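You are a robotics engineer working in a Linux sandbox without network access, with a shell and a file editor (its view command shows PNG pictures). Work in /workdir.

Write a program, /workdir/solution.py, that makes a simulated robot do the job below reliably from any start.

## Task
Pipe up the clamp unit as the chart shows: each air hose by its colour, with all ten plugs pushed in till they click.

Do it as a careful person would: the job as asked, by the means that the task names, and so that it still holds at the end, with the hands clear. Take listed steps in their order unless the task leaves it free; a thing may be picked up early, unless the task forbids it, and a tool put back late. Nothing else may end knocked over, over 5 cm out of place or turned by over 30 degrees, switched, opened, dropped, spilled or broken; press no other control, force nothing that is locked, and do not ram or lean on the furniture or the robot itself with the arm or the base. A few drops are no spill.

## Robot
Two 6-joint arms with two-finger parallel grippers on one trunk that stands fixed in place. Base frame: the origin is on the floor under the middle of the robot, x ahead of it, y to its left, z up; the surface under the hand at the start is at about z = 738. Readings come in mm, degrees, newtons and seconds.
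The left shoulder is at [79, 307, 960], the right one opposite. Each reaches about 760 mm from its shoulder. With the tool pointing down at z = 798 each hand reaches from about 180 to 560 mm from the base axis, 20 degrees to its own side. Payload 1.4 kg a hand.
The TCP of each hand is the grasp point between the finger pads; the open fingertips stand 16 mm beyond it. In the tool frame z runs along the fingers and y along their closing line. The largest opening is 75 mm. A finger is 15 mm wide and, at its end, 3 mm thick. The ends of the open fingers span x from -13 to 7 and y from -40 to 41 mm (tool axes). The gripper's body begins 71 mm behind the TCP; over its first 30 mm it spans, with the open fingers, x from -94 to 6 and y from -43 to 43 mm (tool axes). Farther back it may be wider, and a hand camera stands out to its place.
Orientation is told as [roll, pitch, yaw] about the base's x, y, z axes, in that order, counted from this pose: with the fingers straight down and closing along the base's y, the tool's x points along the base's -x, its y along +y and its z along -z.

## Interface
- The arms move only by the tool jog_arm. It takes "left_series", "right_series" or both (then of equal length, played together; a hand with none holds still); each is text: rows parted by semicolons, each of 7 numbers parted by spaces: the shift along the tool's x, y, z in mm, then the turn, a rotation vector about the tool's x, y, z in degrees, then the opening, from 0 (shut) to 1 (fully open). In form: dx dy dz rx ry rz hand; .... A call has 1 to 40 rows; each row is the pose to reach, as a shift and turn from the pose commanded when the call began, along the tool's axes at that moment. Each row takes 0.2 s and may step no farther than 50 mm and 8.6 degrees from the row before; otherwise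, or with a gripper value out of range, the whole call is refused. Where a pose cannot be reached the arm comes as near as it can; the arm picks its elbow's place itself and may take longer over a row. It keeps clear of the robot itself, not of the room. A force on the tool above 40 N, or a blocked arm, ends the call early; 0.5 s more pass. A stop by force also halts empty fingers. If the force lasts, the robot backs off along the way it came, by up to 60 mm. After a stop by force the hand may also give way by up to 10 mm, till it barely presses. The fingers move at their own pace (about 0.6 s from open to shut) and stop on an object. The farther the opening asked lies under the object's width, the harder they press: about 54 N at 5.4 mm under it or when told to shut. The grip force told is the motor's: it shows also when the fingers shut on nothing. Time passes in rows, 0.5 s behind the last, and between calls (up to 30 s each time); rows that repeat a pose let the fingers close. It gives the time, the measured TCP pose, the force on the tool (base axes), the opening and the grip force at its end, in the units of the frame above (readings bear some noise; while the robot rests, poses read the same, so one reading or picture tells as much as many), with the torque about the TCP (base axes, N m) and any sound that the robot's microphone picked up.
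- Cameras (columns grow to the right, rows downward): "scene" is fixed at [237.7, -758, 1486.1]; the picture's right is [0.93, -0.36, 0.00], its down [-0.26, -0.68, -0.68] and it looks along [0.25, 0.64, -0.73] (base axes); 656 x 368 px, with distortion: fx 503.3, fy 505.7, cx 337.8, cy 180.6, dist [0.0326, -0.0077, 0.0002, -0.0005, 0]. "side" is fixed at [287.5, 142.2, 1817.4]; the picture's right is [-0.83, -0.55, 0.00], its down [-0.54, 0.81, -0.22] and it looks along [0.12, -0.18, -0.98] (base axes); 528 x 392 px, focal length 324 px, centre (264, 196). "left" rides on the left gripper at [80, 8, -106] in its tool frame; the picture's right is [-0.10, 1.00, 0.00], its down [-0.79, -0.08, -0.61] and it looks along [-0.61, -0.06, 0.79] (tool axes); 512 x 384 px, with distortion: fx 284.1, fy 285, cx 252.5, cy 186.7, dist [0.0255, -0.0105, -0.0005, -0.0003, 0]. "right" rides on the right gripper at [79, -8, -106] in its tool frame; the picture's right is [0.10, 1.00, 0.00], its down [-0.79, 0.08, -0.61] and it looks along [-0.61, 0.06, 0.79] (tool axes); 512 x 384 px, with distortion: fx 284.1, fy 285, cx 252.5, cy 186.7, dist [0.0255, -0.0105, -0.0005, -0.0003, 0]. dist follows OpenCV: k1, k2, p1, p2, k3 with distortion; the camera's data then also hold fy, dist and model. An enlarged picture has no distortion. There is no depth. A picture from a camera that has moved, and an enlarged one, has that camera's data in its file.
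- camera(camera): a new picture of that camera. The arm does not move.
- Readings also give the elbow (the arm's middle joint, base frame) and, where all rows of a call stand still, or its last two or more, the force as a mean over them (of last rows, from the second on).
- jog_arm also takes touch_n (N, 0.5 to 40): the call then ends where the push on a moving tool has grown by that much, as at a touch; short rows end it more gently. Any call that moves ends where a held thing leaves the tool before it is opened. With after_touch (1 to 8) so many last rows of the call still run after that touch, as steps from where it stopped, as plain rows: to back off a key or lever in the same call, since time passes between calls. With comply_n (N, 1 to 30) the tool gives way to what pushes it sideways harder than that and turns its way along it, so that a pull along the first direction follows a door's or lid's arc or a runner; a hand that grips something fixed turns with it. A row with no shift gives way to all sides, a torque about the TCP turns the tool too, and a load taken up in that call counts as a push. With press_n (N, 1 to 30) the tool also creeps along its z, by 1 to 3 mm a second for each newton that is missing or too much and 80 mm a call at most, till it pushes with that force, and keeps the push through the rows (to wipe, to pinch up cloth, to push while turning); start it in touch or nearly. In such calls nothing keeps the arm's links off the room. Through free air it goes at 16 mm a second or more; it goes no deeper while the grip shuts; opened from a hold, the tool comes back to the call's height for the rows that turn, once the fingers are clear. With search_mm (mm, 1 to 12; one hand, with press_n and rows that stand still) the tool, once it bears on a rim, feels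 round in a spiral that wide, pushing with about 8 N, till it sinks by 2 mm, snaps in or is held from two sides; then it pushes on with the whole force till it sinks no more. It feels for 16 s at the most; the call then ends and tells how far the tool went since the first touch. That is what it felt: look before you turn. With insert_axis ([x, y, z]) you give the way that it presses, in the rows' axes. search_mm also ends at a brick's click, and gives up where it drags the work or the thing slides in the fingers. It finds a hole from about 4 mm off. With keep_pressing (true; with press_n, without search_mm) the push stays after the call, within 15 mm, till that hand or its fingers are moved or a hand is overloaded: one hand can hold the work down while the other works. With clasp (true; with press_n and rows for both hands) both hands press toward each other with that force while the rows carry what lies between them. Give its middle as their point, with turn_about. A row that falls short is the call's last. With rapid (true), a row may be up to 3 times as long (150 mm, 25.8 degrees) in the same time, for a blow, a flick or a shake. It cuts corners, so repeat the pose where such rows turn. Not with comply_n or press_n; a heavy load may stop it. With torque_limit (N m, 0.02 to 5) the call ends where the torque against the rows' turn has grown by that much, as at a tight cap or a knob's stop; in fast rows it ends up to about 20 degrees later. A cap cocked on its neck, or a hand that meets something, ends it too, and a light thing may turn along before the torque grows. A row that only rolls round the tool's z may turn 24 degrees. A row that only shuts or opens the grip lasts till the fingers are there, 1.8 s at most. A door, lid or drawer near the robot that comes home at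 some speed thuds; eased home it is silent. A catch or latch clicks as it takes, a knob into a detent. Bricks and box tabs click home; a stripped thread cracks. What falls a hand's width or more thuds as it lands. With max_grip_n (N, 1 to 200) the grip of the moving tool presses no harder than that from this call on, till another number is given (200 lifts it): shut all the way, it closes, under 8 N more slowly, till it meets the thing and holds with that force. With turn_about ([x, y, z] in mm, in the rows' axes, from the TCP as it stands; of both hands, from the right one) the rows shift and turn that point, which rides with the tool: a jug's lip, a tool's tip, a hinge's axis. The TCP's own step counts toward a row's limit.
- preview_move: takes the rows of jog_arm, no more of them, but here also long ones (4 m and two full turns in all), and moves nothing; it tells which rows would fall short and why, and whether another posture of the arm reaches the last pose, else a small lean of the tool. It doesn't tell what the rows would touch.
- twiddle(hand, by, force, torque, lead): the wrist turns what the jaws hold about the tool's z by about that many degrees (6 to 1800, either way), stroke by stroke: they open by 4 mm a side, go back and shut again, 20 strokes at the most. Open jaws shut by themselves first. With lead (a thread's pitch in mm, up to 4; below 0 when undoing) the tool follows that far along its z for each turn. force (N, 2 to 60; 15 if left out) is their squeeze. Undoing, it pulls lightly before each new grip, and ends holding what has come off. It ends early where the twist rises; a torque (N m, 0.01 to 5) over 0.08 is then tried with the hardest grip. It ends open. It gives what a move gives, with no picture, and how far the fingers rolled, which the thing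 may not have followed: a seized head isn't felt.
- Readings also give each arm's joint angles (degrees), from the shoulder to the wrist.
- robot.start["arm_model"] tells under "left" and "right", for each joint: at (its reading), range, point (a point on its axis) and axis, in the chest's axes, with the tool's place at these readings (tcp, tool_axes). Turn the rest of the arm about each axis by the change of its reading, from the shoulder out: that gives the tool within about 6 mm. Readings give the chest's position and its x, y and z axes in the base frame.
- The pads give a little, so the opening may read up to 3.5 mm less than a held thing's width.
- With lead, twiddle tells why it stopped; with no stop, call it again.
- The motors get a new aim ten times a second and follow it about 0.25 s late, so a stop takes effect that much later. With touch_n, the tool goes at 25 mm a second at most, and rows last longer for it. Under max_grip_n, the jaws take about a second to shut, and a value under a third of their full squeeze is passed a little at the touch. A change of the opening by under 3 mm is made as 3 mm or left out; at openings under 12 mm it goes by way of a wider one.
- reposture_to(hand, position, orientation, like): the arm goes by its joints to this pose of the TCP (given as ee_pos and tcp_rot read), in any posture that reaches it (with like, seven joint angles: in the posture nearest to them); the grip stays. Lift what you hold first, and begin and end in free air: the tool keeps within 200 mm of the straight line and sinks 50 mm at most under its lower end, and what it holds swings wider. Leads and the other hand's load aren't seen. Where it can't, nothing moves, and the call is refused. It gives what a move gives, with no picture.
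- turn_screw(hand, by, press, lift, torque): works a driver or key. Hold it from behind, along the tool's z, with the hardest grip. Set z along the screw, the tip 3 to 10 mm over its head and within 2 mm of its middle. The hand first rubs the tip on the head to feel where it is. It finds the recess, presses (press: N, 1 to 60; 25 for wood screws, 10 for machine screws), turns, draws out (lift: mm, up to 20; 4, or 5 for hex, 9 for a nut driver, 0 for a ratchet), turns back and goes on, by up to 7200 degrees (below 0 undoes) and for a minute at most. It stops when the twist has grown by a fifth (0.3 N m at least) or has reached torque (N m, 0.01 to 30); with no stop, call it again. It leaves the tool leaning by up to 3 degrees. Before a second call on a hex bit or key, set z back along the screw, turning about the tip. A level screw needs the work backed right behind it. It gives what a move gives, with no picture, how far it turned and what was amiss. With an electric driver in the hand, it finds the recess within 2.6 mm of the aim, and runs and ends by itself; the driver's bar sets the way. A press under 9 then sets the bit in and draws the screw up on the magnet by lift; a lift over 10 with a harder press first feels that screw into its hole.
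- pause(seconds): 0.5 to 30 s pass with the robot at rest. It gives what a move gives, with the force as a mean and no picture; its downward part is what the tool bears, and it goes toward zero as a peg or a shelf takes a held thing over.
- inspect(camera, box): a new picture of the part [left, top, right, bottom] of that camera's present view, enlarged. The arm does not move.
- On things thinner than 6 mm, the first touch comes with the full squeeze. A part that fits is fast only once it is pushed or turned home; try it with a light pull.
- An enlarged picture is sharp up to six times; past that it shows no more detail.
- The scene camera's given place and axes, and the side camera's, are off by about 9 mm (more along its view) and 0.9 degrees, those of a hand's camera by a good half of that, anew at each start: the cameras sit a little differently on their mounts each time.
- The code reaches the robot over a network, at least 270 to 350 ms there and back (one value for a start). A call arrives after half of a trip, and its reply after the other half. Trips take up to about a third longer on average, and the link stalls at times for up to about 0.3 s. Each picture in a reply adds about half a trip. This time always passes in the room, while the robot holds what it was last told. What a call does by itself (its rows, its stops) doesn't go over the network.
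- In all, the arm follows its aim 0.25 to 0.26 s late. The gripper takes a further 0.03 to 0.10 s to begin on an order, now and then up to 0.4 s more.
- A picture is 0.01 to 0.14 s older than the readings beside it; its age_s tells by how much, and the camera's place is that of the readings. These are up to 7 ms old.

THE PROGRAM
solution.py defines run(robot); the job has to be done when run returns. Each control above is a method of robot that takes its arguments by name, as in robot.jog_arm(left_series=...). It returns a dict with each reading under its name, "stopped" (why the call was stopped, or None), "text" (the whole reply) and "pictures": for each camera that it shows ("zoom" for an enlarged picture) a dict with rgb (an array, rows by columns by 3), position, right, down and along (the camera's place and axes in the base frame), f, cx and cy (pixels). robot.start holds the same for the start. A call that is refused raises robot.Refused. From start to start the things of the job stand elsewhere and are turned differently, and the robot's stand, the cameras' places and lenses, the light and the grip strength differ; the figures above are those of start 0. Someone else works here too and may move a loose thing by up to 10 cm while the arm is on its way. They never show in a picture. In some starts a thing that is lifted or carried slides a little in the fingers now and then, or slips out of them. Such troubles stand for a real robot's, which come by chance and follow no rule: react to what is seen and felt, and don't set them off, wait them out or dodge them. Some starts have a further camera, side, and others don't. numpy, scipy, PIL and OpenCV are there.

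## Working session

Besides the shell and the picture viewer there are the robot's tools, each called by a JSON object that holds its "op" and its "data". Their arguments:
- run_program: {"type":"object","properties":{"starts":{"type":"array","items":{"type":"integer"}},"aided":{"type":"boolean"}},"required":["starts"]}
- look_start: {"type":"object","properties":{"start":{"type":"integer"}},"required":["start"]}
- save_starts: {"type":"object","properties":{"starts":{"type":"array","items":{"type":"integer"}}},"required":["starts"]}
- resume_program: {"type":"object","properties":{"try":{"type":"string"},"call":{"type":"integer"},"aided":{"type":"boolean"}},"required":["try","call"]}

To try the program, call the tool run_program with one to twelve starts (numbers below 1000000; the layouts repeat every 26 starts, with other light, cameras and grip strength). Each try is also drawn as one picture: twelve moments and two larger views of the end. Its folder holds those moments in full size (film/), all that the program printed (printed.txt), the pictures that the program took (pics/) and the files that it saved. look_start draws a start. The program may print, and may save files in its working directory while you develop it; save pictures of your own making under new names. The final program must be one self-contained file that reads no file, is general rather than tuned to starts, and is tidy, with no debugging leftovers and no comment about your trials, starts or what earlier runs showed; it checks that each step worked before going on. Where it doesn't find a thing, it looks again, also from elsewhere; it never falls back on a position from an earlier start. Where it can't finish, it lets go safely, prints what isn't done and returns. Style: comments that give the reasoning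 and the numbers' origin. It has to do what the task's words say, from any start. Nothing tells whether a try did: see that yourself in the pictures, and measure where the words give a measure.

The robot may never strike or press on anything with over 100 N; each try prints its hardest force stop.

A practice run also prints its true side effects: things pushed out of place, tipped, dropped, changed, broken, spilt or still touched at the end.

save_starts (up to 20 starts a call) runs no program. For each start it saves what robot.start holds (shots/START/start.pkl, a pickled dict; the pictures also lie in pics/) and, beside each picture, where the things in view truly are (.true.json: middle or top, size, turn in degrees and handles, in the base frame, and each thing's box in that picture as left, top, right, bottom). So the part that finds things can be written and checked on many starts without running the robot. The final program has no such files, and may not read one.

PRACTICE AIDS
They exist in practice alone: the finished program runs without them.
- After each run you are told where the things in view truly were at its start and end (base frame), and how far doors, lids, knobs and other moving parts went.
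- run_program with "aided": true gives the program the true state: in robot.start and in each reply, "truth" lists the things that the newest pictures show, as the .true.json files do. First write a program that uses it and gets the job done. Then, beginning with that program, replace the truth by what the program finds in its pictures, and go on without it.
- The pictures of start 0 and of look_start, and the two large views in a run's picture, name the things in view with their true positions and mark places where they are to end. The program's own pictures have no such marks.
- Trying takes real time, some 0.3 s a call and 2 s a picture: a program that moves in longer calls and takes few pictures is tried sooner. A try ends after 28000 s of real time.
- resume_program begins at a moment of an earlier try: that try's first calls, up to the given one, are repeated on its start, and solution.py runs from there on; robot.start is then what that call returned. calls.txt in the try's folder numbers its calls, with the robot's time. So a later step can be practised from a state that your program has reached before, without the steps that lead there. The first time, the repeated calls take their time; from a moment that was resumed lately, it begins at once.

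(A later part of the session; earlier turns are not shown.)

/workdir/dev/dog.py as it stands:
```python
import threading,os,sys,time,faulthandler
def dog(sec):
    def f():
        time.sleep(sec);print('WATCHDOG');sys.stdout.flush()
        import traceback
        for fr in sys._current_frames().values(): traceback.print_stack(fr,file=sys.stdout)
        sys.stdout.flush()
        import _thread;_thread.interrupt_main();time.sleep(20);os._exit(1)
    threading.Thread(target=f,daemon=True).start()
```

```bash
cd /workdir; ls; wc src/*.py dev/harness.py; cat dev/harness.py; cat build.py
```

```text
build.py
dev
mont.py
pics
runs
shots
solution.py
src
start0
v
    94    470   3339 src/a_head.py
    69    563   3575 src/b_kin.py
   183   1133   9061 src/c_view.py
   313   2322  16592 src/d_plug.py
   221   1339  11121 src/e_arm.py
   284   2082  15999 src/f_world.py
   288   2249  16032 src/g_plan.py
   740   4727  40457 src/h_job.py
   123    372   6692 dev/harness.py
  2315  15257 122868 total
"""Wraps the robot: logs calls, pictures and truth for offline work."""
import pickle,time,traceback,sys,numpy as np,copy,cv2
import core
from core import *
from dog import dog
np.set_printoptions(precision=1,suppress=True,linewidth=200)
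PH=[];CALLS=[];STATE={'t':0,'n':0,'truth':None,'tag':'','job':None}
LOG=open('trace.txt','w',buffering=1)
def log(*a):print('%3d %5.0f'%(STATE['n'],STATE['t']),*a,file=LOG)
def both(*a):log('##',*a)
core.print=both
class Wrap:
    def __init__(s,r):s.r=r;s.start=r.start;s.Refused=r.Refused
    def __getattr__(s,n):
        f=getattr(s.r,n)
        def g(**k):
            if time.time()>STATE['end']:raise KeyboardInterrupt('time is up')
            STATE['n']+=1
            try:o=f(**k)
            except s.r.Refused as e:both('  !REFUSED',n,str(e)[:200]);raise
            STATE['t']=o.get('time_s',STATE['t'])
            STATE['last']=o
            if o.get('pictures'):STATE['truth']=o.get('truth')
            x={a:b for a,b in o.items() if (a in('stopped','heard') or 'out of reach' in a) and b}
            if x:(log if x=={'heard':'snap'} else both)('  !call %d %s'%(STATE['n'],n),str(x)[:260])
            return o
        return g
def caller():
    f=sys._getframe(2);n=[]
    while f and len(n)<3:
        if f.f_code.co_filename.endswith('core.py') and f.f_code.co_name!='photo':n.append(f.f_code.co_name)
        f=f.f_back
    return '<'.join(n)
def hook(obj,name):
    def deco(g):
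        f=getattr(obj,name)
        setattr(obj,name,lambda *a,**k:g(f,*a,**k))
    return deco
@hook(core.Camera,'photo')
def _(f,cam,*a,**k):
    v=f(cam,*a,**k);d=dict(view=View(None,v.f,v.centre,v.p,v.R),side=cam.name,truth=STATE['truth'],call=STATE['n'],t=STATE['t'],tag=STATE['tag'] or caller(),fits=[])
    for arm in STATE['job'].arms:
        if arm.side==cam.name:d.update(q=arm.q.copy(),cmd=arm.command.copy(),tool=arm.pose(),x=arm.model.x.copy(),width=arm.width,force=arm.force)
    PH.append(d);return v
@hook(core.Job,'__init__')
def _(f,job,*a):STATE['job']=job;f(job,*a)
@hook(core,'fine_fit')
def _(f,view,plug,*a,**k):
    o=f(view,plug,*a,**k);PH[-1]['fits'].append(('plug',view.p,view.R,o.p.copy(),o.R.copy(),o.score,o.colour));return o
@hook(core,'find_port')
def _(f,view,e,*a):
    o=f(view,e,*a);PH[-1]['fits'].append(('port',view.p,view.R,o[0],np.eye(3),o[1],''));STATE['found']=o[1];return o
def tilt(p):return 'p%s tilt %.0f az %.0f s%.2f'%(p.p,angle_between(p.axis,UP),np.degrees(np.arctan2(-p.axis[1],-p.axis[0])),p.score)
@hook(core.Job,'check_hold')
def _(f,job,arm,*a):
    o=f(job,arm,*a);h=o[0];log('   hold #%d'%(len(PH)-1),(h.at(GRIP_HEIGHT)-GRIP_POINT)@frame_round(h.axis,-UP),'slant %.1f y %.1f s%.2f w%.1f'%(np.degrees(np.arctan2(-h.axis[0],-h.axis[2])),np.degrees(h.axis[1]),h.score,arm.width));return o
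@hook(core.Job,'sight_port')
def _(f,job,arm,held,port,*a):
    o=f(job,arm,held,port,*a);h,m=o[:2];p,R=arm.pose();w=h.out_of(p,R);m=m+w.at(TIP);B=frame_round(UP,R[:,2])
    log('   port',(m-port_top(port))@B,'f%.2f TIP'%STATE['found'],(w.at(TIP)-m)@B,'lean',np.degrees(w.axis@B)[:2],'F',arm.force@arm.model.axes@B);return o
@hook(core.Job,'look_closely')
def _(f,job,arm,plug,*a):
    o=f(job,arm,plug,*a);log('   look #%d'%(len(PH)-1),tilt(plug),'in tool',(lambda h:(h.at(GRIP_HEIGHT)-GRIP_POINT)@frame_round(h.axis,-UP))(plug.into(*arm.pose())));return o
@hook(core.Arm,'play')
def _(f,arm,c,*a,**k):
    o=f(arm,c,*a,**k);CALLS.append(dict(n=STATE['n'],side=arm.side,cmd=np.array(c),q=arm.q.copy(),F=arm.force,tag=caller()))
    return o
@hook(core.Job,'press')
def _(f,job,arm,held,force):
    o=f(job,arm,held,force);w=held.out_of(*arm.pose());log('   press %.0f'%force,o,'F',arm.force,'tip z %.1f lean %.1f'%(w.at(TIP)[2]-PORT_TOP,angle_between(w.axis,UP)));return o
@hook(core.Job,'take')
def _(f,job,*a):
    snap(job,'take');return f(job,*a)
@hook(core.Arm,'creep')
def _(f,arm,t,*a,**k):
    q=arm.q+t;o=f(arm,t,*a,**k);log('   creep',t,'err',arm.pose()[0]-arm.model.tool(q)[0]);return o
@hook(core.Arm,'move')
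def _(f,arm,w,*a,**k):
    o=f(arm,w,*a,**k);log('   move',caller(),len(w),arm.side[0],arm.q.round(),arm.pose()[0].round(),'err',arm.pose()[0]-arm.model.tool(w[-1])[0]);return o
@hook(core.Job,'survey')
def _(f,job,cs,*a,**k):
    f(job,cs,*a,**k)
    for c in cs:log(' survey',c,[tilt(p) for p in job.loose[c]])
@hook(core.Job,'choose')
def _(f,job,*a):
    snap(job,'choose');STATE.setdefault('jobs',[]).append(freeze(job));o=f(job,*a);g=getattr(o,'grasp',o)
    g and log(' choose cost %.0f/%.0f op %.0f'%(o.cost,g.cost,getattr(g,'opening',0)),getattr(g,'spot',''),g.q.reshape(-1,6)[:2][-1].round(),g.place.round(),'' if g is o else tilt(g.hold.out_of(*g.arm.model.tool(o.q))),{k:v for k,v in job.burdens.items() if v});return o
@hook(core.Job,'raise_hose')
def _(f,job,*a):
    f(job,*a);snap(job,'raised')
@hook(core.Job,'carry')
def _(f,job,*a):
    o=f(job,*a);snap(job,'carried');return o
def snap(job,tag):
    if job.watchers and STATE.get('film',1):STATE['tag']='film '+tag;job.watchers[0].photo(np.array([110,0,60.]),480);STATE['tag']=''
def freeze(job):
    d={k:copy.deepcopy(v) for k,v in job.__dict__.items() if k not in('robot','arms','watchers','workers','setbacks')};d['setbacks']=[]
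    d['n']=STATE['n'];d['armstate']=[(a.side,a.q.copy(),a in getattr(job,'workers',[])) for a in job.arms];return d
def guard(robot,f,sec):
    dog(sec+150);STATE['end']=time.time()+sec;t0=time.process_time();t1=time.time();keep={}
    try:f(Wrap(robot),keep)
    except BaseException:both(traceback.format_exc()[-900:] if time.time()<STATE['end'] else 'TIME UP');print(traceback.format_exc()[-80:].strip())
    job=STATE['job']
    for a in job.arms:
        keep[a.side]=a.model;a.model.sightings=[(s[0],None,*s[2:4]) for s in a.model.sightings]
    keep['jobs']=STATE.get('jobs',[])+[freeze(job)];keep['calls']=CALLS
    for p in PH:p['view'].rgb=None
    pickle.dump((PH,keep),open('log.pkl','wb'))
    print('seated %d sim %.0f cpu %.0f real %.0f pics %d'%(len(job.seated),STATE['t'],time.process_time()-t0,time.time()-t1,len(PH)))

def revive(robot,run,call):
    ph,K=pickle.load(open('/workdir/runs/%s/log.pkl'%run,'rb'))
    STATE['n']=call;job=core.Job(robot)
    d=[j for j in K['jobs'] if j['n']<=call+1][-1]
    job.__dict__.update({k:v for k,v in d.items() if k not in('sounds','n','armstate')})
    for a in job.arms:
        a.model=K[a.side]
        if a.width<20:a.opening=0
    job.workers=[a for a,x in zip(job.arms,d['armstate']) if x[2]]
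    for name in('scene','side'):
        v=[p['view'] for p in ph if p['side']==name and 'pose_watchers' not in p['tag']]
        if v:c=core.Camera(robot,name);c.p,c.R=v[-1].p,v[-1].R;job.watchers.append(c)
    return job
import glob
open('/workdir/dev/core.py','w').write(''.join(open(f).read() for f in sorted(glob.glob('/workdir/src/?_*.py'))).rstrip()+'\n')
```

```bash
cd /workdir; cat src/h_job.py | head -c 29000
```

```text
# ---------------------------------------------------------------------------
# The job.
# ---------------------------------------------------------------------------
# An arm waits folded up: over its own shoulder, swung outwards or swung inwards.
PARKINGS = np.array([[25, -50, 122, 80, 90, 0], [-80, -25, 112, 65, 90, 0], [25, -25, 112, 65, 90, 0]], float)
LOOKOUTS = np.array([(190, -170, 10), (190, 170, 10), (190, 0, 10), (120, 330, 10), (120, -330, 10), (0, 0, 10)], float)


def is_parked(arm):
    return abs(arm.q - PARKINGS).max(1).min() < 5


class Job:
    def __init__(self, robot):
        self.robot, self.sounds = robot, set()
        self.arms = [Arm(robot, side, self.sounds) for side in ("left", "right")]
        self.fixed = [name for name in ("scene", "side") if name in robot.start["pictures"]]
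        self.watchers = []                          # the fixed cameras, once posed in the unit's frame
        self.loose = {colour: [] for colour in CHART}
        self.curves = {}                            # of the hoses whose two ends are known
        self.burdens = {}                           # for each lying hose, those that lie on it
        self.seated = set()
        self.held = None                            # the plug in hand, in the tool frame
        self.shifted = []                           # the hoses that were moved since a plug last went in
        self.setbacks = []                          # arm, place and side of what has gone wrong

    # ----- Moving about -----

    def ends(self, colour):
        return [seated_plug(colour, port) for port in CHART[colour] if port in self.seated] + self.loose[colour]

    def anchor(self, colour):
        """A port in which this hose already sits, or None."""
        return next((port for port in CHART[colour] if port in self.seated), None)

    def obstacles(self, arm, target=None):
        """All that the arm should keep clear of, but for the plug that it is after or is setting in."""
        hard, arches, strangers, own = [], [], [], []
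        for colour in CHART:
            ends, curve = self.ends(colour), self.curves.get(colour, np.zeros((0, 3)))
            soft = own if target is not None and target.colour == colour else strangers
            for plug in ends:
                if plug not in self.loose[colour]:  # next to a seated plug the hose hardly gives way
                    hard += [plug_balls(plug), as_balls(plug.at(HOSE_END + np.array([8, 18])), HOSE_RADIUS)]
                elif plug is not target:
                    soft.append(plug_balls(plug))
            if not self.anchor(colour):             # a lying hose sags between its plugs, or can be pressed down
                soft.append(as_balls(np.c_[curve[:, :2], np.maximum(curve[:, 2] - 5, HOSE_RADIUS)], HOSE_RADIUS))
            elif soft is own:
                curve = curve if target in ends else hose_curve(ends[0], target)
                soft.append(as_balls(curve[norm(curve - target.p) > 60], HOSE_RADIUS))
            else:                                   # the top of an arch is known to about 15 mm only
                soft.append(np.c_[curve, np.interp(curve[:, 2], (70, 170), (HOSE_RADIUS + 1, 15))])
                arches += list(curve) if set(CHART[colour]) <= self.seated else []
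        return Obstacles(arm, self.arms[arm is self.arms[0]], hard, arches, strangers, own, self.setbacks)

    def go(self, arm, q, load=None, extra_cost=None, pace=1.0):
        if is_parked(arm):
            arm.resync()                            # a stop of the other arm may have reset this one's command
        path = self.obstacles(arm).path(arm.q, q, max(arm.opening, arm.width), load, extra_cost)
        if not arm.move(path, pace):
            raise Trouble("the %s arm was stopped on its way" % arm.side)

    def withdraw(self, arm):
        """Feel a way out from among the arches, in steps too short to pull hard at one."""
        for _ in range(5):
            obstacles, start = self.obstacles(arm), arm.pose()[0]
            hard, _, arches = obstacles.gaps(arm.q, arm.width)
            q, way = obstacles.step_out(arm.width) if hard < 3 or arches < 15 else (None, None)
            if q is None:
                return
            if not arm.move([q], 0.3) or norm(arm.pose()[0] - arm.model.tool(q)[0]) > 20:
                self.setbacks.append((arm, start, way))

    def park(self, arm):
        """Fold the arm up where it hides least of the work from the fixed cameras."""
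        x, y = grid(range(-30, 331, 40), range(-300, 301, 50))
        work = arm.model.origin + np.c_[x, y] @ arm.model.axes.T[:2]
        centres, radii = arm_balls(arm, PARKINGS, 0.0)
        hidden = 0.01 * np.arange(len(PARKINGS))
        for name in self.fixed:
            eye = self.robot.start["pictures"][name]["position"]
            hidden += (norm(np.cross((centres - eye)[:, None], unit(work - eye)[:, None])) < radii + 10).any(2).mean(1)
        if abs(arm.q - PARKINGS[hidden.argmin()]).max() > 5:
            self.withdraw(arm)
            self.go(arm, PARKINGS[hidden.argmin()])

    # ----- Finding the unit -----

    def pose_watchers(self):
        """Pose the fixed cameras on the unit's marks. The first also tells the arms roughly where the unit is."""
        for name in self.fixed:
            camera = Camera(self.robot, name)
            whole = camera.photo()
            posed = find_unit(whole, Calibration.MIDDLE[2])
            if posed is None:
                continue
            if not self.watchers:
                for arm in self.arms:
                    arm.model.place_unit(whole, posed)
            camera.p, camera.R = posed.p, posed.R
            posed = (sight_marks(camera.photo(np.array([30, 0, BLOCK_TOP]), 380), 5) or [posed])[0]
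            camera.p, camera.R = posed.p, posed.R
            self.watchers.append(camera)

    def search_unit(self, arm):
        """Look for the unit from high up: first where it is thought to be, then all over the table."""
        model = arm.model
        places = [np.array([30, -60 * arm.sign, BLOCK_TOP]), np.array([30, -170 * arm.sign, BLOCK_TOP])]
        places += [model.to_unit(model.MIDDLE + [x, -arm.sign * y, 0]) for y in (0, 250, -200) for x in (50, -70)]
        for place in places:
            q, sight = viewpoints(self.obstacles(arm), place, (340, 400, 460))
            if len(q) == 0:
                continue
            cost = angle_between(sight, -UP) + 0.2 * abs(q - arm.q).max(1) - 4 * count_marks(arm, q)
            with contextlib.suppress(Trouble):
                self.go(arm, q[cost.argmin()])
            view = arm.photo()
            in_base = view.moved(model.origin + model.axes @ view.p, model.axes @ view.R)
            posed = find_unit(in_base, model.MIDDLE[2])
            sighting = posed and sight_marks(posed, 4)
            if sighting:
                for each in self.arms:
                    if each is arm or not (self.watchers or each.model.sightings):
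                        each.model.place_unit(in_base, posed)
                model.add(arm.q, *sighting)
                return True
        return False

    def calibrate(self, arm):
        """View the unit from postures as unlike as can be, which tells the joints' errors apart."""
        if not self.search_unit(arm):
            return
        obstacles = self.obstacles(arm)
        options = np.vstack([viewpoints(obstacles, np.array([20, y, BLOCK_TOP]), (240, 310))[0] for y in (-100, 0, 100)])
        options = options[(obstacles.gaps(options, 10.0)[0] > 50) & (count_marks(arm, options) >= 9)]
        chosen = [arm.q]
        for _ in range(min(8, len(options))):
            apart = norm((options[:, None] - chosen) * [1.5, 1.5, 1.5, 1, 1, 0.6]).min(1)
            chosen.append(options[apart.argmax()])
        del chosen[0]
        while chosen:
            with contextlib.suppress(Trouble):      # wherever the arm has got to, the view is of use
                self.go(arm, chosen.pop(int(np.argmin(abs(np.array(chosen) - arm.q).max(1)))))
            sighting = sight_marks(arm.photo(), 20)
            if sighting:
                arm.model.add(arm.q, *sighting)

    def prepare(self):
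        for arm in self.arms:
            arm.opening = 0                         # shut fingers hide least of the picture
            self.park(arm)
        self.pose_watchers()
        for arm in sorted(self.arms, key=lambda arm: arm.sign * arm.model.origin[1]):
            self.calibrate(arm)
            self.park(arm)
        self.workers = [arm for arm in self.arms if len(arm.model.sightings) >= 4]

    # ----- Finding the plugs -----

    def missing(self, colours):
        return [colour for colour in colours if len(self.ends(colour)) < 2]

    def bend(self, colour):
        """Guess how the hose runs, if both its ends are known."""
        self.curves.pop(colour, None)
        if not self.missing([colour]):
            self.curves[colour] = hose_curve(*self.ends(colour))

    def note(self, plug):
        """Keep the best fits of this colour, one for each place."""
        if any(norm(plug.p - seated_plug(plug.colour, port).p) < 16 for port in self.seated):
            return
        kept = []
        for each in sorted(self.loose[plug.colour] + [plug], key=lambda each: -each.score):
            if all(norm(each.p - better.p) > 40 for better in kept):
                kept.append(each)
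        self.loose[plug.colour] = kept[:2 - len(self.seated & set(CHART[plug.colour]))]

    def scan(self, eye, colours, place, span):
        """Spot plugs round this place, and measure each in an enlarged picture of its own."""
        wide = eye.photo(place, span)
        for colour in colours:
            for rough in spot_plugs(wide, colour, 5)[:3]:
                known = [plug.p for plug in self.ends(colour) if plug.score > 0.72 or plug not in self.loose[colour]]
                if rough.score < 0.5 or any(norm(np.cross(p - wide.p, unit(rough.p - wide.p))) < 14 for p in known):
                    continue
                plug = measure(eye.photo(rough.p, 85), colour)
                if plug and plug.score > 0.52:
                    self.note(plug)

    def confirm(self, plug):
        """The plug as the fixed cameras now see it. If they do not, it may just be hidden: then it is kept in doubt."""
        for watcher in self.watchers:
            found = measure(watcher.photo(plug.p, 80), plug.colour, plug)
            in_line = norm(np.cross(found.p - plug.p, unit(plug.p - watcher.p))) < 5
            if found.score > 0.55:
                return plug if in_line and found.score < min(0.75, plug.score) else found
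        return Plug(plug.colour, plug.p, plug.R, min(plug.score, 0.5))

    def doubtful(self, colours):
        return [colour for colour in colours
                if self.missing([colour]) or any(plug.score < 0.6 for plug in self.loose[colour])]

    def survey(self, wanted):
        """Bring plugs and hoses up to date by the fixed cameras. The hands help to look for the wanted colours."""
        for colour in CHART:
            before, self.loose[colour] = self.loose[colour], []
            for plug in map(self.confirm, before):
                if plug.score > 0:                  # a mere guess has no score
                    self.note(plug)
        for place, watcher in itertools.product(LOOKOUTS[:5], self.watchers):
            if self.doubtful(CHART):
                self.scan(watcher, self.doubtful(CHART), place, 300)
        for colour in self.missing(wanted):         # a plug that slipped may stand in its port without being home
            for port, watcher in itertools.product(set(CHART[colour]) - self.seated, self.watchers):
                standing = refit(watcher.photo(port_top(port), 120), seated_plug(colour, port), resting)
                if standing.score > 0.7:
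                    self.note(standing)
        self.search(wanted)
        for colour in CHART:
            self.bend(colour)
        lying = [colour for colour in CHART if len(self.loose[colour]) == 2]
        self.burdens = {colour: [] for colour in CHART}
        if lying and self.watchers:
            view = self.watchers[0].photo(np.vstack([self.curves[colour] for colour in lying]), 100)
            self.curves.update({colour: trace_hose(view, colour, self.curves[colour]) for colour in lying})
            for lower, upper in itertools.permutations(lying, 2):
                if lies_under(view, lower, *((*self.loose[each], self.curves[each]) for each in (lower, upper))):
                    self.burdens[lower].append(upper)

    def search(self, colours):
        """Look for missing plugs with the hand cameras, from a new place each time."""
        used, known = [np.zeros(3)], [plug.at(150) * [1, 1, 0] for colour in self.missing(colours)
                                      for plug in self.ends(colour)]
        places = LOOKOUTS[np.argsort(norm(LOOKOUTS - [150, 0, 0] - known[0]))] if known else LOOKOUTS
        for place in [*places, *places[:3]]:
            if not self.missing(colours):
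                break
            for arm in sorted(self.workers, key=lambda arm: norm(arm.model.shoulder() - place)):
                self.park(self.arms[arm is self.arms[0]])
                q, sight = viewpoints(self.obstacles(arm), place, (300, 380))
                if len(q):
                    eyes = arm.model.camera(q)[0]
                    repeat = np.maximum(0, 200 - norm(eyes[:, None] - used).min(1))
                    k = (abs(angle_between(sight, -UP) - 30) + 0.2 * abs(q - arm.q).max(1) + 0.4 * repeat).argmin()
                    used.append(eyes[k])
                    arm.opening = 0
                    self.go(arm, q[k])
                    self.scan(arm, self.doubtful(colours), place, 330)
                    break

    # ----- Taking a plug -----

    def holds(self, arm, colour, port):
        """The ways to hold a plug, each with the cost of setting it into this port."""
        obstacles, anchor = self.obstacles(arm, seated_plug(colour, port)), self.anchor(colour)
        # A hose best begins at the manifold, and with an arm that can set its free end down near the other port.
        back = CHART[colour][0]
        cost = 0 if anchor else 100 * (port == back) + max(0, norm(port_top(back) - arm.model.shoulder()) - 520) / 3
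        holds = [(ideal_hold(colour, slant), cost + abs(slant - 56) / 2) for slant in SLANTS]
        return [(hold, cost + best_side(obstacles, hold, port, anchor)[1]) for hold, cost in holds]

    def grasps(self, colour):
        for arm, port in itertools.product(self.workers, sorted(set(CHART[colour]) - self.seated)):
            holds = self.holds(arm, colour, port)
            yield from (Grasp(self.obstacles(arm, plug), plug, holds, port) for plug in self.loose[colour])

    def lanes(self, colour):
        """Places and axes for a loose plug of this hose, the cost of lying there, and that of going on from there."""
        anchor = self.anchor(colour)
        port = next(port for port in CHART[colour][::-1] if port != anchor)
        surroundings = [self.obstacles(arm, seated_plug(colour, port)).without_own() for arm in self.workers]
        places, axes, crowded = lanes(surroundings[0], anchor)
        costs = [ease_of_taking(each, self.holds(each.arm, colour, port), places, axes, crowded) for each in surroundings]
        return places, axes, crowded, np.min(costs, 0)

    def landings(self, colour, port):
        """The ways in which the free end may lie from this port once a hose is begun there, and their costs."""
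        then = copy.copy(self)
        then.seated, then.loose = self.seated | {port}, {**self.loose, colour: []}
        places, _, crowded, costs = then.lanes(colour)
        ways = unit((places - port_top(port)) * [1, 1, 0])
        detour = angle_between(ways, port_top(CHART[colour][0]) - port_top(CHART[colour][1]))
        # It comes down some 5 degrees off the aim, and from a bad place it can be shifted.
        return ways, blur(np.minimum(costs, crowded + 150), 1).ravel() + detour / 3

    def targets(self, colour, aside=False):
        """Places, axes and costs for laying down a held plug: so that the hose is easy to take, or else just aside."""
        places, axes, crowded, costs = self.lanes(colour)
        costs = np.minimum(costs, crowded + places[:, 0] / 4 + 300 * (not aside)) + 2 * crowded * aside
        best = np.argsort(costs)[:200]
        places, axes, costs = places[best], axes[best], costs[best]
        if self.anchor(colour):
            return places, axes, costs
        # Either end may be the one that is easy to take, but the end that is not held comes to lie less exactly.
        return np.r_[places, places + SPAN * axes], np.r_[axes, -axes], np.r_[costs, costs + 30]

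    def shifts(self, colour, aside=False):
        """Ways to lay the hose down afresh. A begun hose curves away from its plug, so it is taken nearer to that."""
        targets = self.targets(colour, aside)
        pinches = HOSE_PINCHES[:3] + PLUG_PINCHES if self.anchor(colour) else HOSE_PINCHES + PLUG_PINCHES[:1]
        for family in (pinches, BACK_PINCHES):
            shifts = [Shift(self.obstacles(arm, plug), plug, family, targets)
                      for arm in self.workers for plug in self.loose[colour]]
            yield from shifts
            if min(shift.cost for shift in shifts) < targets[2].min() + 50:
                break

    def rakes(self, colour):
        if len(self.loose[colour]) == 2:
            others = [self.curves[each] for each in CHART if each != colour and len(self.loose[each]) == 2]
            yield from (Rake(self.obstacles(arm, self.loose[colour][0]).without_own(), colour, self.curves[colour], others) for arm in self.workers)

    def options(self, colour):
        """Kinds of step that get on with this hose: for each a cost, and the steps, which are planned only if need be."""
        def shifting(each):
            return (30 if self.anchor(each) else 60) + 120 * len(self.burdens[each]) + 60 * self.shifted.count(each)

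        yield 250 * len(self.burdens[colour]), self.grasps(colour)
        yield shifting(colour), self.shifts(colour)
        yield shifting(colour) + 90, self.rakes(colour)
        for upper in self.burdens[colour]:
            yield shifting(upper) + 20, self.shifts(upper, aside=True)

    @functools.cache
    def crowding(self, colour, done):
        """The least cost of getting at all the open ports, if this hose comes next after those that are done."""
        then = copy.copy(self)
        then.seated = {port for each in done for port in CHART[each]}
        then.loose = {each: [] for each in CHART}
        then.curves = {each: hose_curve(*then.ends(each)) for each in done}
        cost = 0
        for port in CHART[colour][::-1]:
            cost += min([2 * IMPOSSIBLE] + [best_side(then.obstacles(arm, seated_plug(colour, port)),
                                                      ideal_hold(colour, SLANTS[1]), port, then.anchor(colour))[1]
                                            for arm in self.workers])
            then.seated.add(port)
        done |= {colour}
        return cost + min((self.crowding(each, done) for each in CHART if each not in done), default=0)

    def choose(self):
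        """The cheapest next step. A begun hose is finished first; a new one should not wall in other ports."""
        done = frozenset(colour for colour in CHART if set(CHART[colour]) <= self.seated)
        kinds = [(cost + (0 if self.anchor(colour) else 500 + 3 * self.crowding(colour, done)), steps)
                 for colour in CHART if self.loose[colour] for cost, steps in self.options(colour)]
        least, best = np.inf, None
        for cost, steps in sorted(kinds, key=lambda kind: kind[0]):
            for step in steps if cost < least else ():
                if step.cost < IMPOSSIBLE and cost + step.cost < least:
                    least, best = cost + step.cost, step
        return best

    def fetch(self, rake):
        arm = rake.arm
        self.park(self.arms[arm is self.arms[0]])
        arm.opening = 0
        self.go(arm, rake.q[0])
        # Some 2 N keep the fingertips on the table, however the soft arm hangs.
        stroke = rake.q[1:-1] + push_lead(arm, rake.q[1:-1], GRIP_POINT, -2 * UP)
        if not (arm.move(stroke[:1], 0.2) and arm.move([*stroke[1:], rake.q[-1]], 0.25)):
            raise Trouble("the %s arm was stopped while it drew the %s hose" % (arm.side, rake.colour))

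    def look_closely(self, arm, plug):
        """Measure a loose plug anew with the hand's camera. If it is gone, look round for it."""
        found = measure(arm.photo(plug.p, 75), plug.colour, plug)
        if found.score < 0.48:
            self.loose[plug.colour].remove(plug)
            self.scan(arm, [plug.colour], plug.p, 260)
            self.bend(plug.colour)
            raise Trouble("the %s plug is not seen where it was" % plug.colour)
        moved = norm(found.at(HOSE_END) - plug.at(HOSE_END)) > 15
        plug.p, plug.R, plug.score = found.p, found.R, found.score
        if moved or self.anchor(plug.colour):
            self.bend(plug.colour)

    def approach(self, grasp):
        """Bring the open hand near the plug. Gives the grasp as planned anew from there."""
        arm, plug = grasp.arm, grasp.plug
        self.park(self.arms[arm is self.arms[0]])
        arm.opening = grasp.opening
        for _ in range(3):
            self.go(arm, grasp.above)
            self.look_closely(arm, plug)
            grasp = Grasp(self.obstacles(arm, plug), plug, grasp.holds, grasp.port, arm.q)
            if grasp.cost > IMPOSSIBLE:
                raise Trouble("the %s plug cannot be taken as it lies" % plug.colour)
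            arm.opening = grasp.opening
            if abs(grasp.above - arm.q).max() < 12 and norm(arm.model.tool(grasp.above)[0] - arm.pose()[0]) < 14:
                break
        arm.move([grasp.q + 0.4 * (grasp.above - grasp.q)], 0.15)
        return grasp

    def take(self, grasp):
        """Steer the fingers round the plug, or round the hose behind it, by eye, and shut them."""
        arm, plug, axes = grasp.arm, grasp.plug, grasp.arm.model.tool(grasp.q)[1]
        pinch = grip_height(grasp.hold) > NECK
        # The depth between the pads matters most; across them, the fingers centre the plug.
        gauges = block_diag((axes @ grasp.hold.R).T / np.c_[[1.5, 3, 2 if grasp.port else 4]], np.eye(3) / 3)
        for tries in range(8):
            self.look_closely(arm, plug)
            p, R = arm.pose()
            if lies_flat(plug):
                plug.R = frame_round(plug.axis * [1, 1, 0], plug.R[:, 0])
            spot = (plug.at(grip_height(grasp.hold)) - p) @ R
            miss = np.r_[R @ (spot - grasp.spot), turn_vector(axes @ R.T)]
            flees = norm(plug.p - grasp.place) > 12                     # the hand pushes it along: now or never
            if abs(gauges[:3] @ miss).max() < (3 if flees else 1 + tries / 4):
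                break
            if flees or norm(miss[:3]) > 35 or tries == 7:
                raise Trouble("the fingers do not get round the %s plug" % plug.colour)
            if abs(spot[1]) > 6.5:                  # a finger would come down on it, so first line up from outside
                miss[:3] += 14 * way_out(axes)
            arm.steer(grasp.spot, miss, gauges)
        # Fingers that stand on the table have to follow it down as they shut. A hose is not to be crushed.
        lead = push_lead(arm, arm.q, GRIP_POINT, -1.5 * UP) * (grasp.grounded or pinch and lies_flat(plug))
        arm.grip(0, lead, max_grip_n=20 if pinch else 200)
        self.held = grasp.hold
        if pinch and arm.width < 1.5:
            raise Trouble("the fingers have missed the %s hose" % plug.colour)
        if not pinch:
            self.check_hold(arm)

    def peeling(self, arm, q):
        """Postures on the arc that peels a lying hose off the table, from q on up until it hangs free."""
        obstacles = self.obstacles(arm)
        p, R = arm.model.tool(q)
        along = unit(R @ self.held.axis * [1, 1, 0])
        return [obstacles.nearly(p + ahead * along + up * UP, R) for ahead, up in ((5, 80), (45, 190), (110, 300))]

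    def lay_down(self, arm, q):
        """Bring the held end of a hose down to this posture, so that the hose comes to lie straight."""
        held, anchor = self.held, self.anchor(self.held.colour)
        p, R = arm.model.tool(q)
        way = [self.obstacles(arm).nearly(p + 50 * UP, R)] if anchor else self.peeling(arm, q)[::-1]
        self.go(arm, way[0], plug_balls(held), self.strain, 0.4)
        if not arm.move([*way[1:], q], 0.3) or arm.pose()[0][2] > p[2] + 30:
            raise Trouble("the %s hose could not be laid down" % held.colour)
        plug = held.out_of(*arm.pose())
        self.loose[held.colour] = [Plug(held.colour, plug.p, plug.R)]

    def put_down(self, arm, targets, fallback):
        """Lay the hose in hand at the best of the targets that the arm gets to, or else by the fallback posture."""
        for _ in range(3):
            cost, q = laying(self.obstacles(arm), self.held, *targets, arm.q)
            if cost > IMPOSSIBLE:
                break
            try:
                return self.lay_down(arm, q)
            except Trouble as trouble:
                print(trouble)
                plug = self.held.out_of(*arm.model.tool(q))
                self.setbacks += 2 * [(arm, plug.p, plug.R[:, 0])]
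        return self.lay_down(arm, fallback)

    def raise_hose(self, arm):
        """Lift what has been taken. A loose hose is lifted clear of all others."""
        colour = self.held.colour
        self.loose[colour] = []
        self.bend(colour)
        if self.anchor(colour):
            self.lift(arm, 50)
        elif not arm.move(self.peeling(arm, arm.q), 0.35):
            raise Trouble("the %s arm was stopped while it lifted the %s hose" % (arm.side, colour))
        if arm.width < 1.5:
            raise Trouble("the fingers have lost the %s hose" % colour)

    def strain(self, places, axes):
        """A cost for tool poses on the way, which keeps a begun hose slack and a hanging one clear of the unit."""
        hold = self.held
        plugs, directions, anchor = places + axes @ hold.p, axes @ hold.axis, self.anchor(hold.colour)
        cost = 30 * np.minimum(0, directions[..., 2]) ** 2
        if anchor:
            way = seated_plug(hold.colour, anchor).at(HOSE_END + 30) - plugs - (HOSE_END + 30) * directions
            behind = in_the_way(np.cross(directions, -axes[..., 2]), np.cross(directions, way))
            return cost + np.maximum(0, norm(way) - 180) ** 2 / 50 + behind / 50
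        end = plugs + hanging_end(directions)       # from an upright plug it might swing round to any side
        return (cost + np.maximum(0, 25 - angle_between(directions, UP)) / 2
                + (np.maximum(0, 135 - end[..., 0]) ** 2 + np.maximum(0, 10 - end[..., 2]) ** 2) / 500)

    def lift(self, arm, height):
        """Raise the hand straight up. Gives how far it rose: held fast, it pulls with a newton for some 6 mm."""
        p, R = arm.pose()
        q = arm.model.joints(p + height * UP, R)
        if not in_range(q, 1):                      # at the end of its reach the shoulder alone has to do
            q = arm.q + np.eye(6)[1] * height / arm.sweeps(GRIP_POINT)[1, 2]
        arm.move([q], 0.25)
        return arm.pose()[0][2] - p[2]

    def check_hold(self, arm, ahead=0.0):
        """Measure the plug in the fingers anew. Gives the picture, which also shows that many mm ahead of its tip."""
        def prior(p, axis):
            return np.concatenate([(p - held.p) / [4, 2, 4], (axis - held.axis) / [0.2, 0.04, 0.2]], -1)

        held = self.held
        if not 12 < arm.width < 19:
            raise Trouble("the fingers do not hold the %s plug: they are %.1f mm apart" % (held.colour, arm.width))
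        view = arm.photo(held.out_of(*arm.pose()).at(-4 - ahead / 2), 48 + ahead)
        found = refit(view.moved(arm.model.camera_place, arm.model.camera_axes), held, prior)
        if found.score > min(0.55, max(0.4, held.score - 0.1)):         # else a hose hangs in front of the camera
            self.held = found
        return view

    # ----- Setting it in -----

    def choose_side(self, arm, port, landings):
        """The side of the port on which the hand is to lie, for the plug as it is held."""
        held = self.held
        if landings:
            ways, way_costs = landings
            extra_cost = (way_costs - way_costs.min() + in_the_way(SIDES[:, None], ways)).min(1)
        else:
            R = arm.pose()[1]
            axis = R @ held.axis
            untwisted = turn(unit(np.cross(axis, UP)) * angle_between(axis, UP)) @ -R[:, 2] * [1, 1, 0]
            extra_cost = (angle_between(SIDES, untwisted) / 30) ** 2
        obstacles = self.obstacles(arm, seated_plug(held.colour, port))
        side, c
```

```bash
cd /workdir; cat src/h_job.py | tail -c +28900
```

```text
d) / 30) ** 2
        obstacles = self.obstacles(arm, seated_plug(held.colour, port))
        side, cost = best_side(obstacles, held, port, self.anchor(held.colour), extra_cost)
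        if cost > IMPOSSIBLE or ((FINGER_CORNERS - held.p) @ held.axis).min() < COLLAR:
            raise Trouble("the %s plug cannot be set in as it is held" % held.colour)
        return side

    def carry(self, arm, port, side, landings):
        """Bring the held plug over the port, setting a free end down on the way."""
        held, foot = self.held, port_top(port) * [1, 1, 0]
        over = arm.model.joints(*tool_for(held, seated_plug(held.colour, port).p + 45 * UP, UP, side))
        keep_low = functools.partial(lifting, held)
        if landings:
            # The end has to bear on the table before the plug is turned upright, or the hose would swing round.
            ways, way_costs = landings
            way = ways[(way_costs + in_the_way(side, ways)).argmin()]
            obstacles = self.obstacles(arm, seated_plug(held.colour, port))
            low = leaning(obstacles, held, foot + 135 * way - 135 * UP, way, over)
            high = leaning(obstacles, held, foot + (LANDING - 20) * way + 10 * UP, way, low)
            self.go(arm, high, plug_balls(held), self.strain, 0.35)
            self.go(arm, low, plug_balls(held), keep_low, 0.35)
            self.loose[held.colour] = [Plug(held.colour, foot + LANDING * way + 22 * UP, frame_round(UP - way, UP))]
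        self.go(arm, over, plug_balls(held), self.strain if self.anchor(held.colour) else keep_low, 0.35)
        if norm(arm.pose()[0] - arm.model.tool(over)[0]) > 30:
            raise Trouble("the %s hose holds the hand back" % held.colour)

    def sight_port(self, arm, port):
        """Measure plug and port in one picture. Gives the way from the tip to the port's mouth."""
        gap = self.held.out_of(*arm.pose()).at(TIP)[2] - PORT_TOP
        mouth, found = find_port(self.check_hold(arm, max(gap + 14, 4)), port_top(port))
        return (mouth if found > 0.35 else port_top(port)) - self.held.out_of(*arm.pose()).at(TIP)

    def aim(self, arm, port, offset):
        """Steer the arc on which the shoulder lowers the tip through the port's mouth, with the plug upright.

        Gives the shoulder's turn that puts the tip 3 mm deep."""
        for tries in range(9):
            miss = self.sight_port(arm, port) + offset
            miss = np.r_[miss, np.degrees(np.cross(arm.pose()[1] @ self.held.axis, UP))]
            fall = arm.sweeps(self.held.at(TIP))[1]
            off_arc = np.eye(6) - np.outer(fall / fall[2], np.eye(6)[2])
            gauges = np.vstack([off_arc[:2] / 0.6, off_arc[3:5] / 1.5, np.eye(6)[2] / 5])
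            errors = norm((gauges[:4] @ miss).reshape(2, 2)) / [1, 1.3]
            if errors.max() < 1 + (tries / 6) ** 2 and -20 < miss[2] < -1:
                return (miss[2] - 3) / fall[2]
            if tries > 2 and norm(miss[:3] + 6 * UP) > 14:
                break
            arm.steer(self.held.at(TIP), miss + 6 * fall / fall[2], gauges)
        raise Trouble("something keeps the %s plug from port %s" % (self.held.colour, port))

    def enter(self, arm, port, side):
        """Set the nipple into the port. One joint alone lowers it, whose arc friction cannot bend."""
        self.check_hold(arm)
        for ahead, aside in ((0, 0), (0, 0), (1.3, 0), (-1.3, 0), (0, 1), (0, -1), (2.5, 0), (-2.5, 0)):
            hover = arm.model.joints(*tool_for(self.held, port_top(port) + (9 - TIP) * UP, UP, side))
            if not in_range(hover, 0.5) or abs(hover - arm.q).max() > 30:
                raise Trouble("the %s plug has turned too far in the fingers" % self.held.colour)
            arm.move([hover], 0.15)
            drop = self.aim(arm, port, ahead * side + aside * np.cross(UP, side) - 0.7 * UP)
            arm.creep(np.eye(6)[1] * drop, free=False)
            self.press(arm, 4)
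            miss = self.sight_port(arm, port)
            if miss[2] > 2 and norm(miss[:2]) < 4:
                return
        raise Trouble("the %s plug did not find port %s" % (self.held.colour, port))

    def press(self, arm, force, rock=0.0):
        """Bear down on the plug with this force, as straight as the room allows, and rock it sideways (in N m)."""
        for askance in np.linspace(0, 0.2, 9):
            lead, room = bear_down(arm, arm.q, self.held, force, askance)
            if room > 3:
                break
        _, R, _, axes = forward(arm.sign, arm.q)
        sway = rock * axes @ unit(R[:, 2] * [1, 1, 0]) / STIFFNESS
        commands = arm.q + lead + np.outer(np.linspace(-1, 1, 7 if rock else 4), sway)
        excess = overreach(arm, arm.q, commands).max()
        if excess > 1.4 or room < -2:
            return False
        if excess < 1:
            return arm.play(arm.spaced(commands, 0.4))
        return arm.play(arm.spaced([commands[-2], arm.q + 0.8 * lead / excess]))    # too short to count as blocked

    def push(self, arm, port):
        """Push ever harder until the plug snaps in, then ease off so that the arm does not spring.

        Friction in the wrist can hold the plug askew, so that it binds: a stubborn one is rocked."""
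        self.sounds.discard("snap")
        for k, force in enumerate((8, 12, 16, 19, 21, 23, 25, 27, 29, 31, 34)):
            if "snap" in self.sounds or not self.press(arm, force, 0.4 * (-1) ** k * (force > 20)):
                break
        for share in (0.35, 0.1, 0):
            self.press(arm, share * force)
        depth = self.sight_port(arm, port)[2]       # 13 mm when it is home; the latch takes the last three
        if depth < (9.5 if "snap" in self.sounds else 12):
            raise Trouble("the %s plug did not click in port %s" % (self.held.colour, port))

    def set_in(self, arm, port, landings):
        """Take the held plug to its port and push it home, from another side if need be."""
        self.choose_side(arm, port, landings)       # a hold that is of no use is best given up before the lift
        self.raise_hose(arm)
        for _ in range(3):
            self.check_hold(arm)
            side = self.choose_side(arm, port, landings)
            try:
                self.carry(arm, port, side, landings)
                landings = None
                self.enter(arm, port, side)
                self.push(arm, port)
                self.seated.add(port)
                return
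            except Trouble as trouble:
                print(trouble)
                self.setbacks.append((arm, port_top(port), side))
                if self.in_port(arm) and self.lift(arm, 60) < 15:
                    self.press(arm, -14, 0.4)
                    self.lift(arm, 20)
                if self.in_port(arm):
                    break
        raise Trouble("the %s plug does not go into port %s" % (self.held.colour, port))

    def in_port(self, arm):
        tip = self.held.out_of(*arm.pose()).at(TIP)
        return any(norm(tip - port_top(port)) < 16 for port in CHART[self.held.colour])

    def let_go(self, arm):
        """Open the fingers and draw them off the plug."""
        arm.grip(max(arm.opening, arm.width + 15))
        p, R = arm.pose()
        ways = unit(np.array([-R[:, 2] + 0.3 * UP, way_out(R), UP]))
        q = arm.model.joints(p + 45 * ways, np.tile(R, (3, 1, 1)))
        cost = self.obstacles(arm).unease(q, OPENING) + [0, 10, 40]
        if np.isfinite(cost.min()):
            arm.move([q[cost.argmin()]], 0.3)

    def handle(self, grasp, targets=None):
        """Take a hose and set its plug in. If it has no port to go to, or fails to, lay it down for a better start."""
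        arm, colour = grasp.arm, grasp.colour
        attempt, fallback = (arm, grasp.place, grasp.side), grasp.q + 0.1 * (grasp.above - grasp.q)
        landings = grasp.port and not self.anchor(colour) and self.landings(colour, grasp.port)
        try:
            self.take(self.approach(grasp))
            if grasp.port:
                self.set_in(arm, grasp.port, landings)
            else:
                self.raise_hose(arm)
                self.put_down(arm, targets, fallback)
        except Trouble as trouble:
            print(trouble)
            self.setbacks.append(attempt)
            if self.held and arm.width > 1.5 and not self.in_port(arm):
                if self.anchor(colour) and self.loose[colour] and 12 < arm.width < 19:
                    self.raise_hose(arm)
                if norm(arm.pose()[0] - arm.model.tool(grasp.q)[0]) > 30 and grasp.plug not in self.loose[colour]:
                    self.loose[colour] = []
                    self.put_down(arm, self.targets(colour), fallback)
        finally:
            self.held = None
            self.bend(colour)
            self.let_go(arm)

    def step(self, option):
        if isinstance(option, Grasp):
            print("taking the %s hose to port %s with the %s arm" % (option.colour, option.port, option.arm.side))
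            self.handle(option)
        elif isinstance(option, Shift):
            print("shifting the %s hose with the %s arm" % (option.colour, option.arm.side))
            self.shifted.append(option.colour)
            self.handle(option.grasp, option.targets)
        else:
            print("drawing the %s hose nearer with the %s arm" % (option.colour, option.arm.side))
            self.setbacks.append((option.arm, option.place, option.side))   # counts if the hose stays put
            self.fetch(option)

    def check_seats(self):
        """Strike off each port that the fixed cameras see empty, or whose plug they see standing high."""
        for colour, watcher in itertools.product(CHART, self.watchers[:1]):
            for port in self.seated & set(CHART[colour]):
                if is_unseated(watcher.photo(port_top(port) + 10 * UP, 70), seated_plug(colour, port)):
                    print("the %s plug has come out of port %s" % (colour, port))
                    self.seated.remove(port)

    def work(self):
        """Look, choose and act, until all plugs are in or sixteen rounds in a row have got no farther."""
        self.prepare()
        wanted, most, idle = list(CHART), 0, 0
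        while idle < 16:
            try:
                for arm in self.arms:
                    self.park(arm)
                if "pop" in self.sounds or len(self.seated) == len(PORTS):
                    self.sounds.clear()
                    self.check_seats()
                if len(self.seated) == len(PORTS):
                    return
                self.survey(wanted)
                option = self.choose()
                wanted = [option.colour] if option else list(CHART)
                if option is None:
                    idle += 3
                    raise Trouble("no plug is found within reach")
                self.step(option)
            except Trouble as trouble:
                print(trouble)
            idle += 1
            if len(self.seated) > most:
                most, idle, self.shifted = len(self.seated), 0, []

    def finish(self):
        for arm in self.arms:
            try:
                self.park(arm)
            except Trouble as trouble:
                print(trouble)
        left = ["%s into %s" % (colour, port) for colour in CHART for port in CHART[colour] if port not in self.seated]
        print("not done: " + ", ".join(left) if left else "all ten plugs have clicked in")


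def run(robot):
    job = Job(robot)
    try:
        job.work()
    except Trouble as trouble:
        print(trouble)
    finally:
        job.finish()
```

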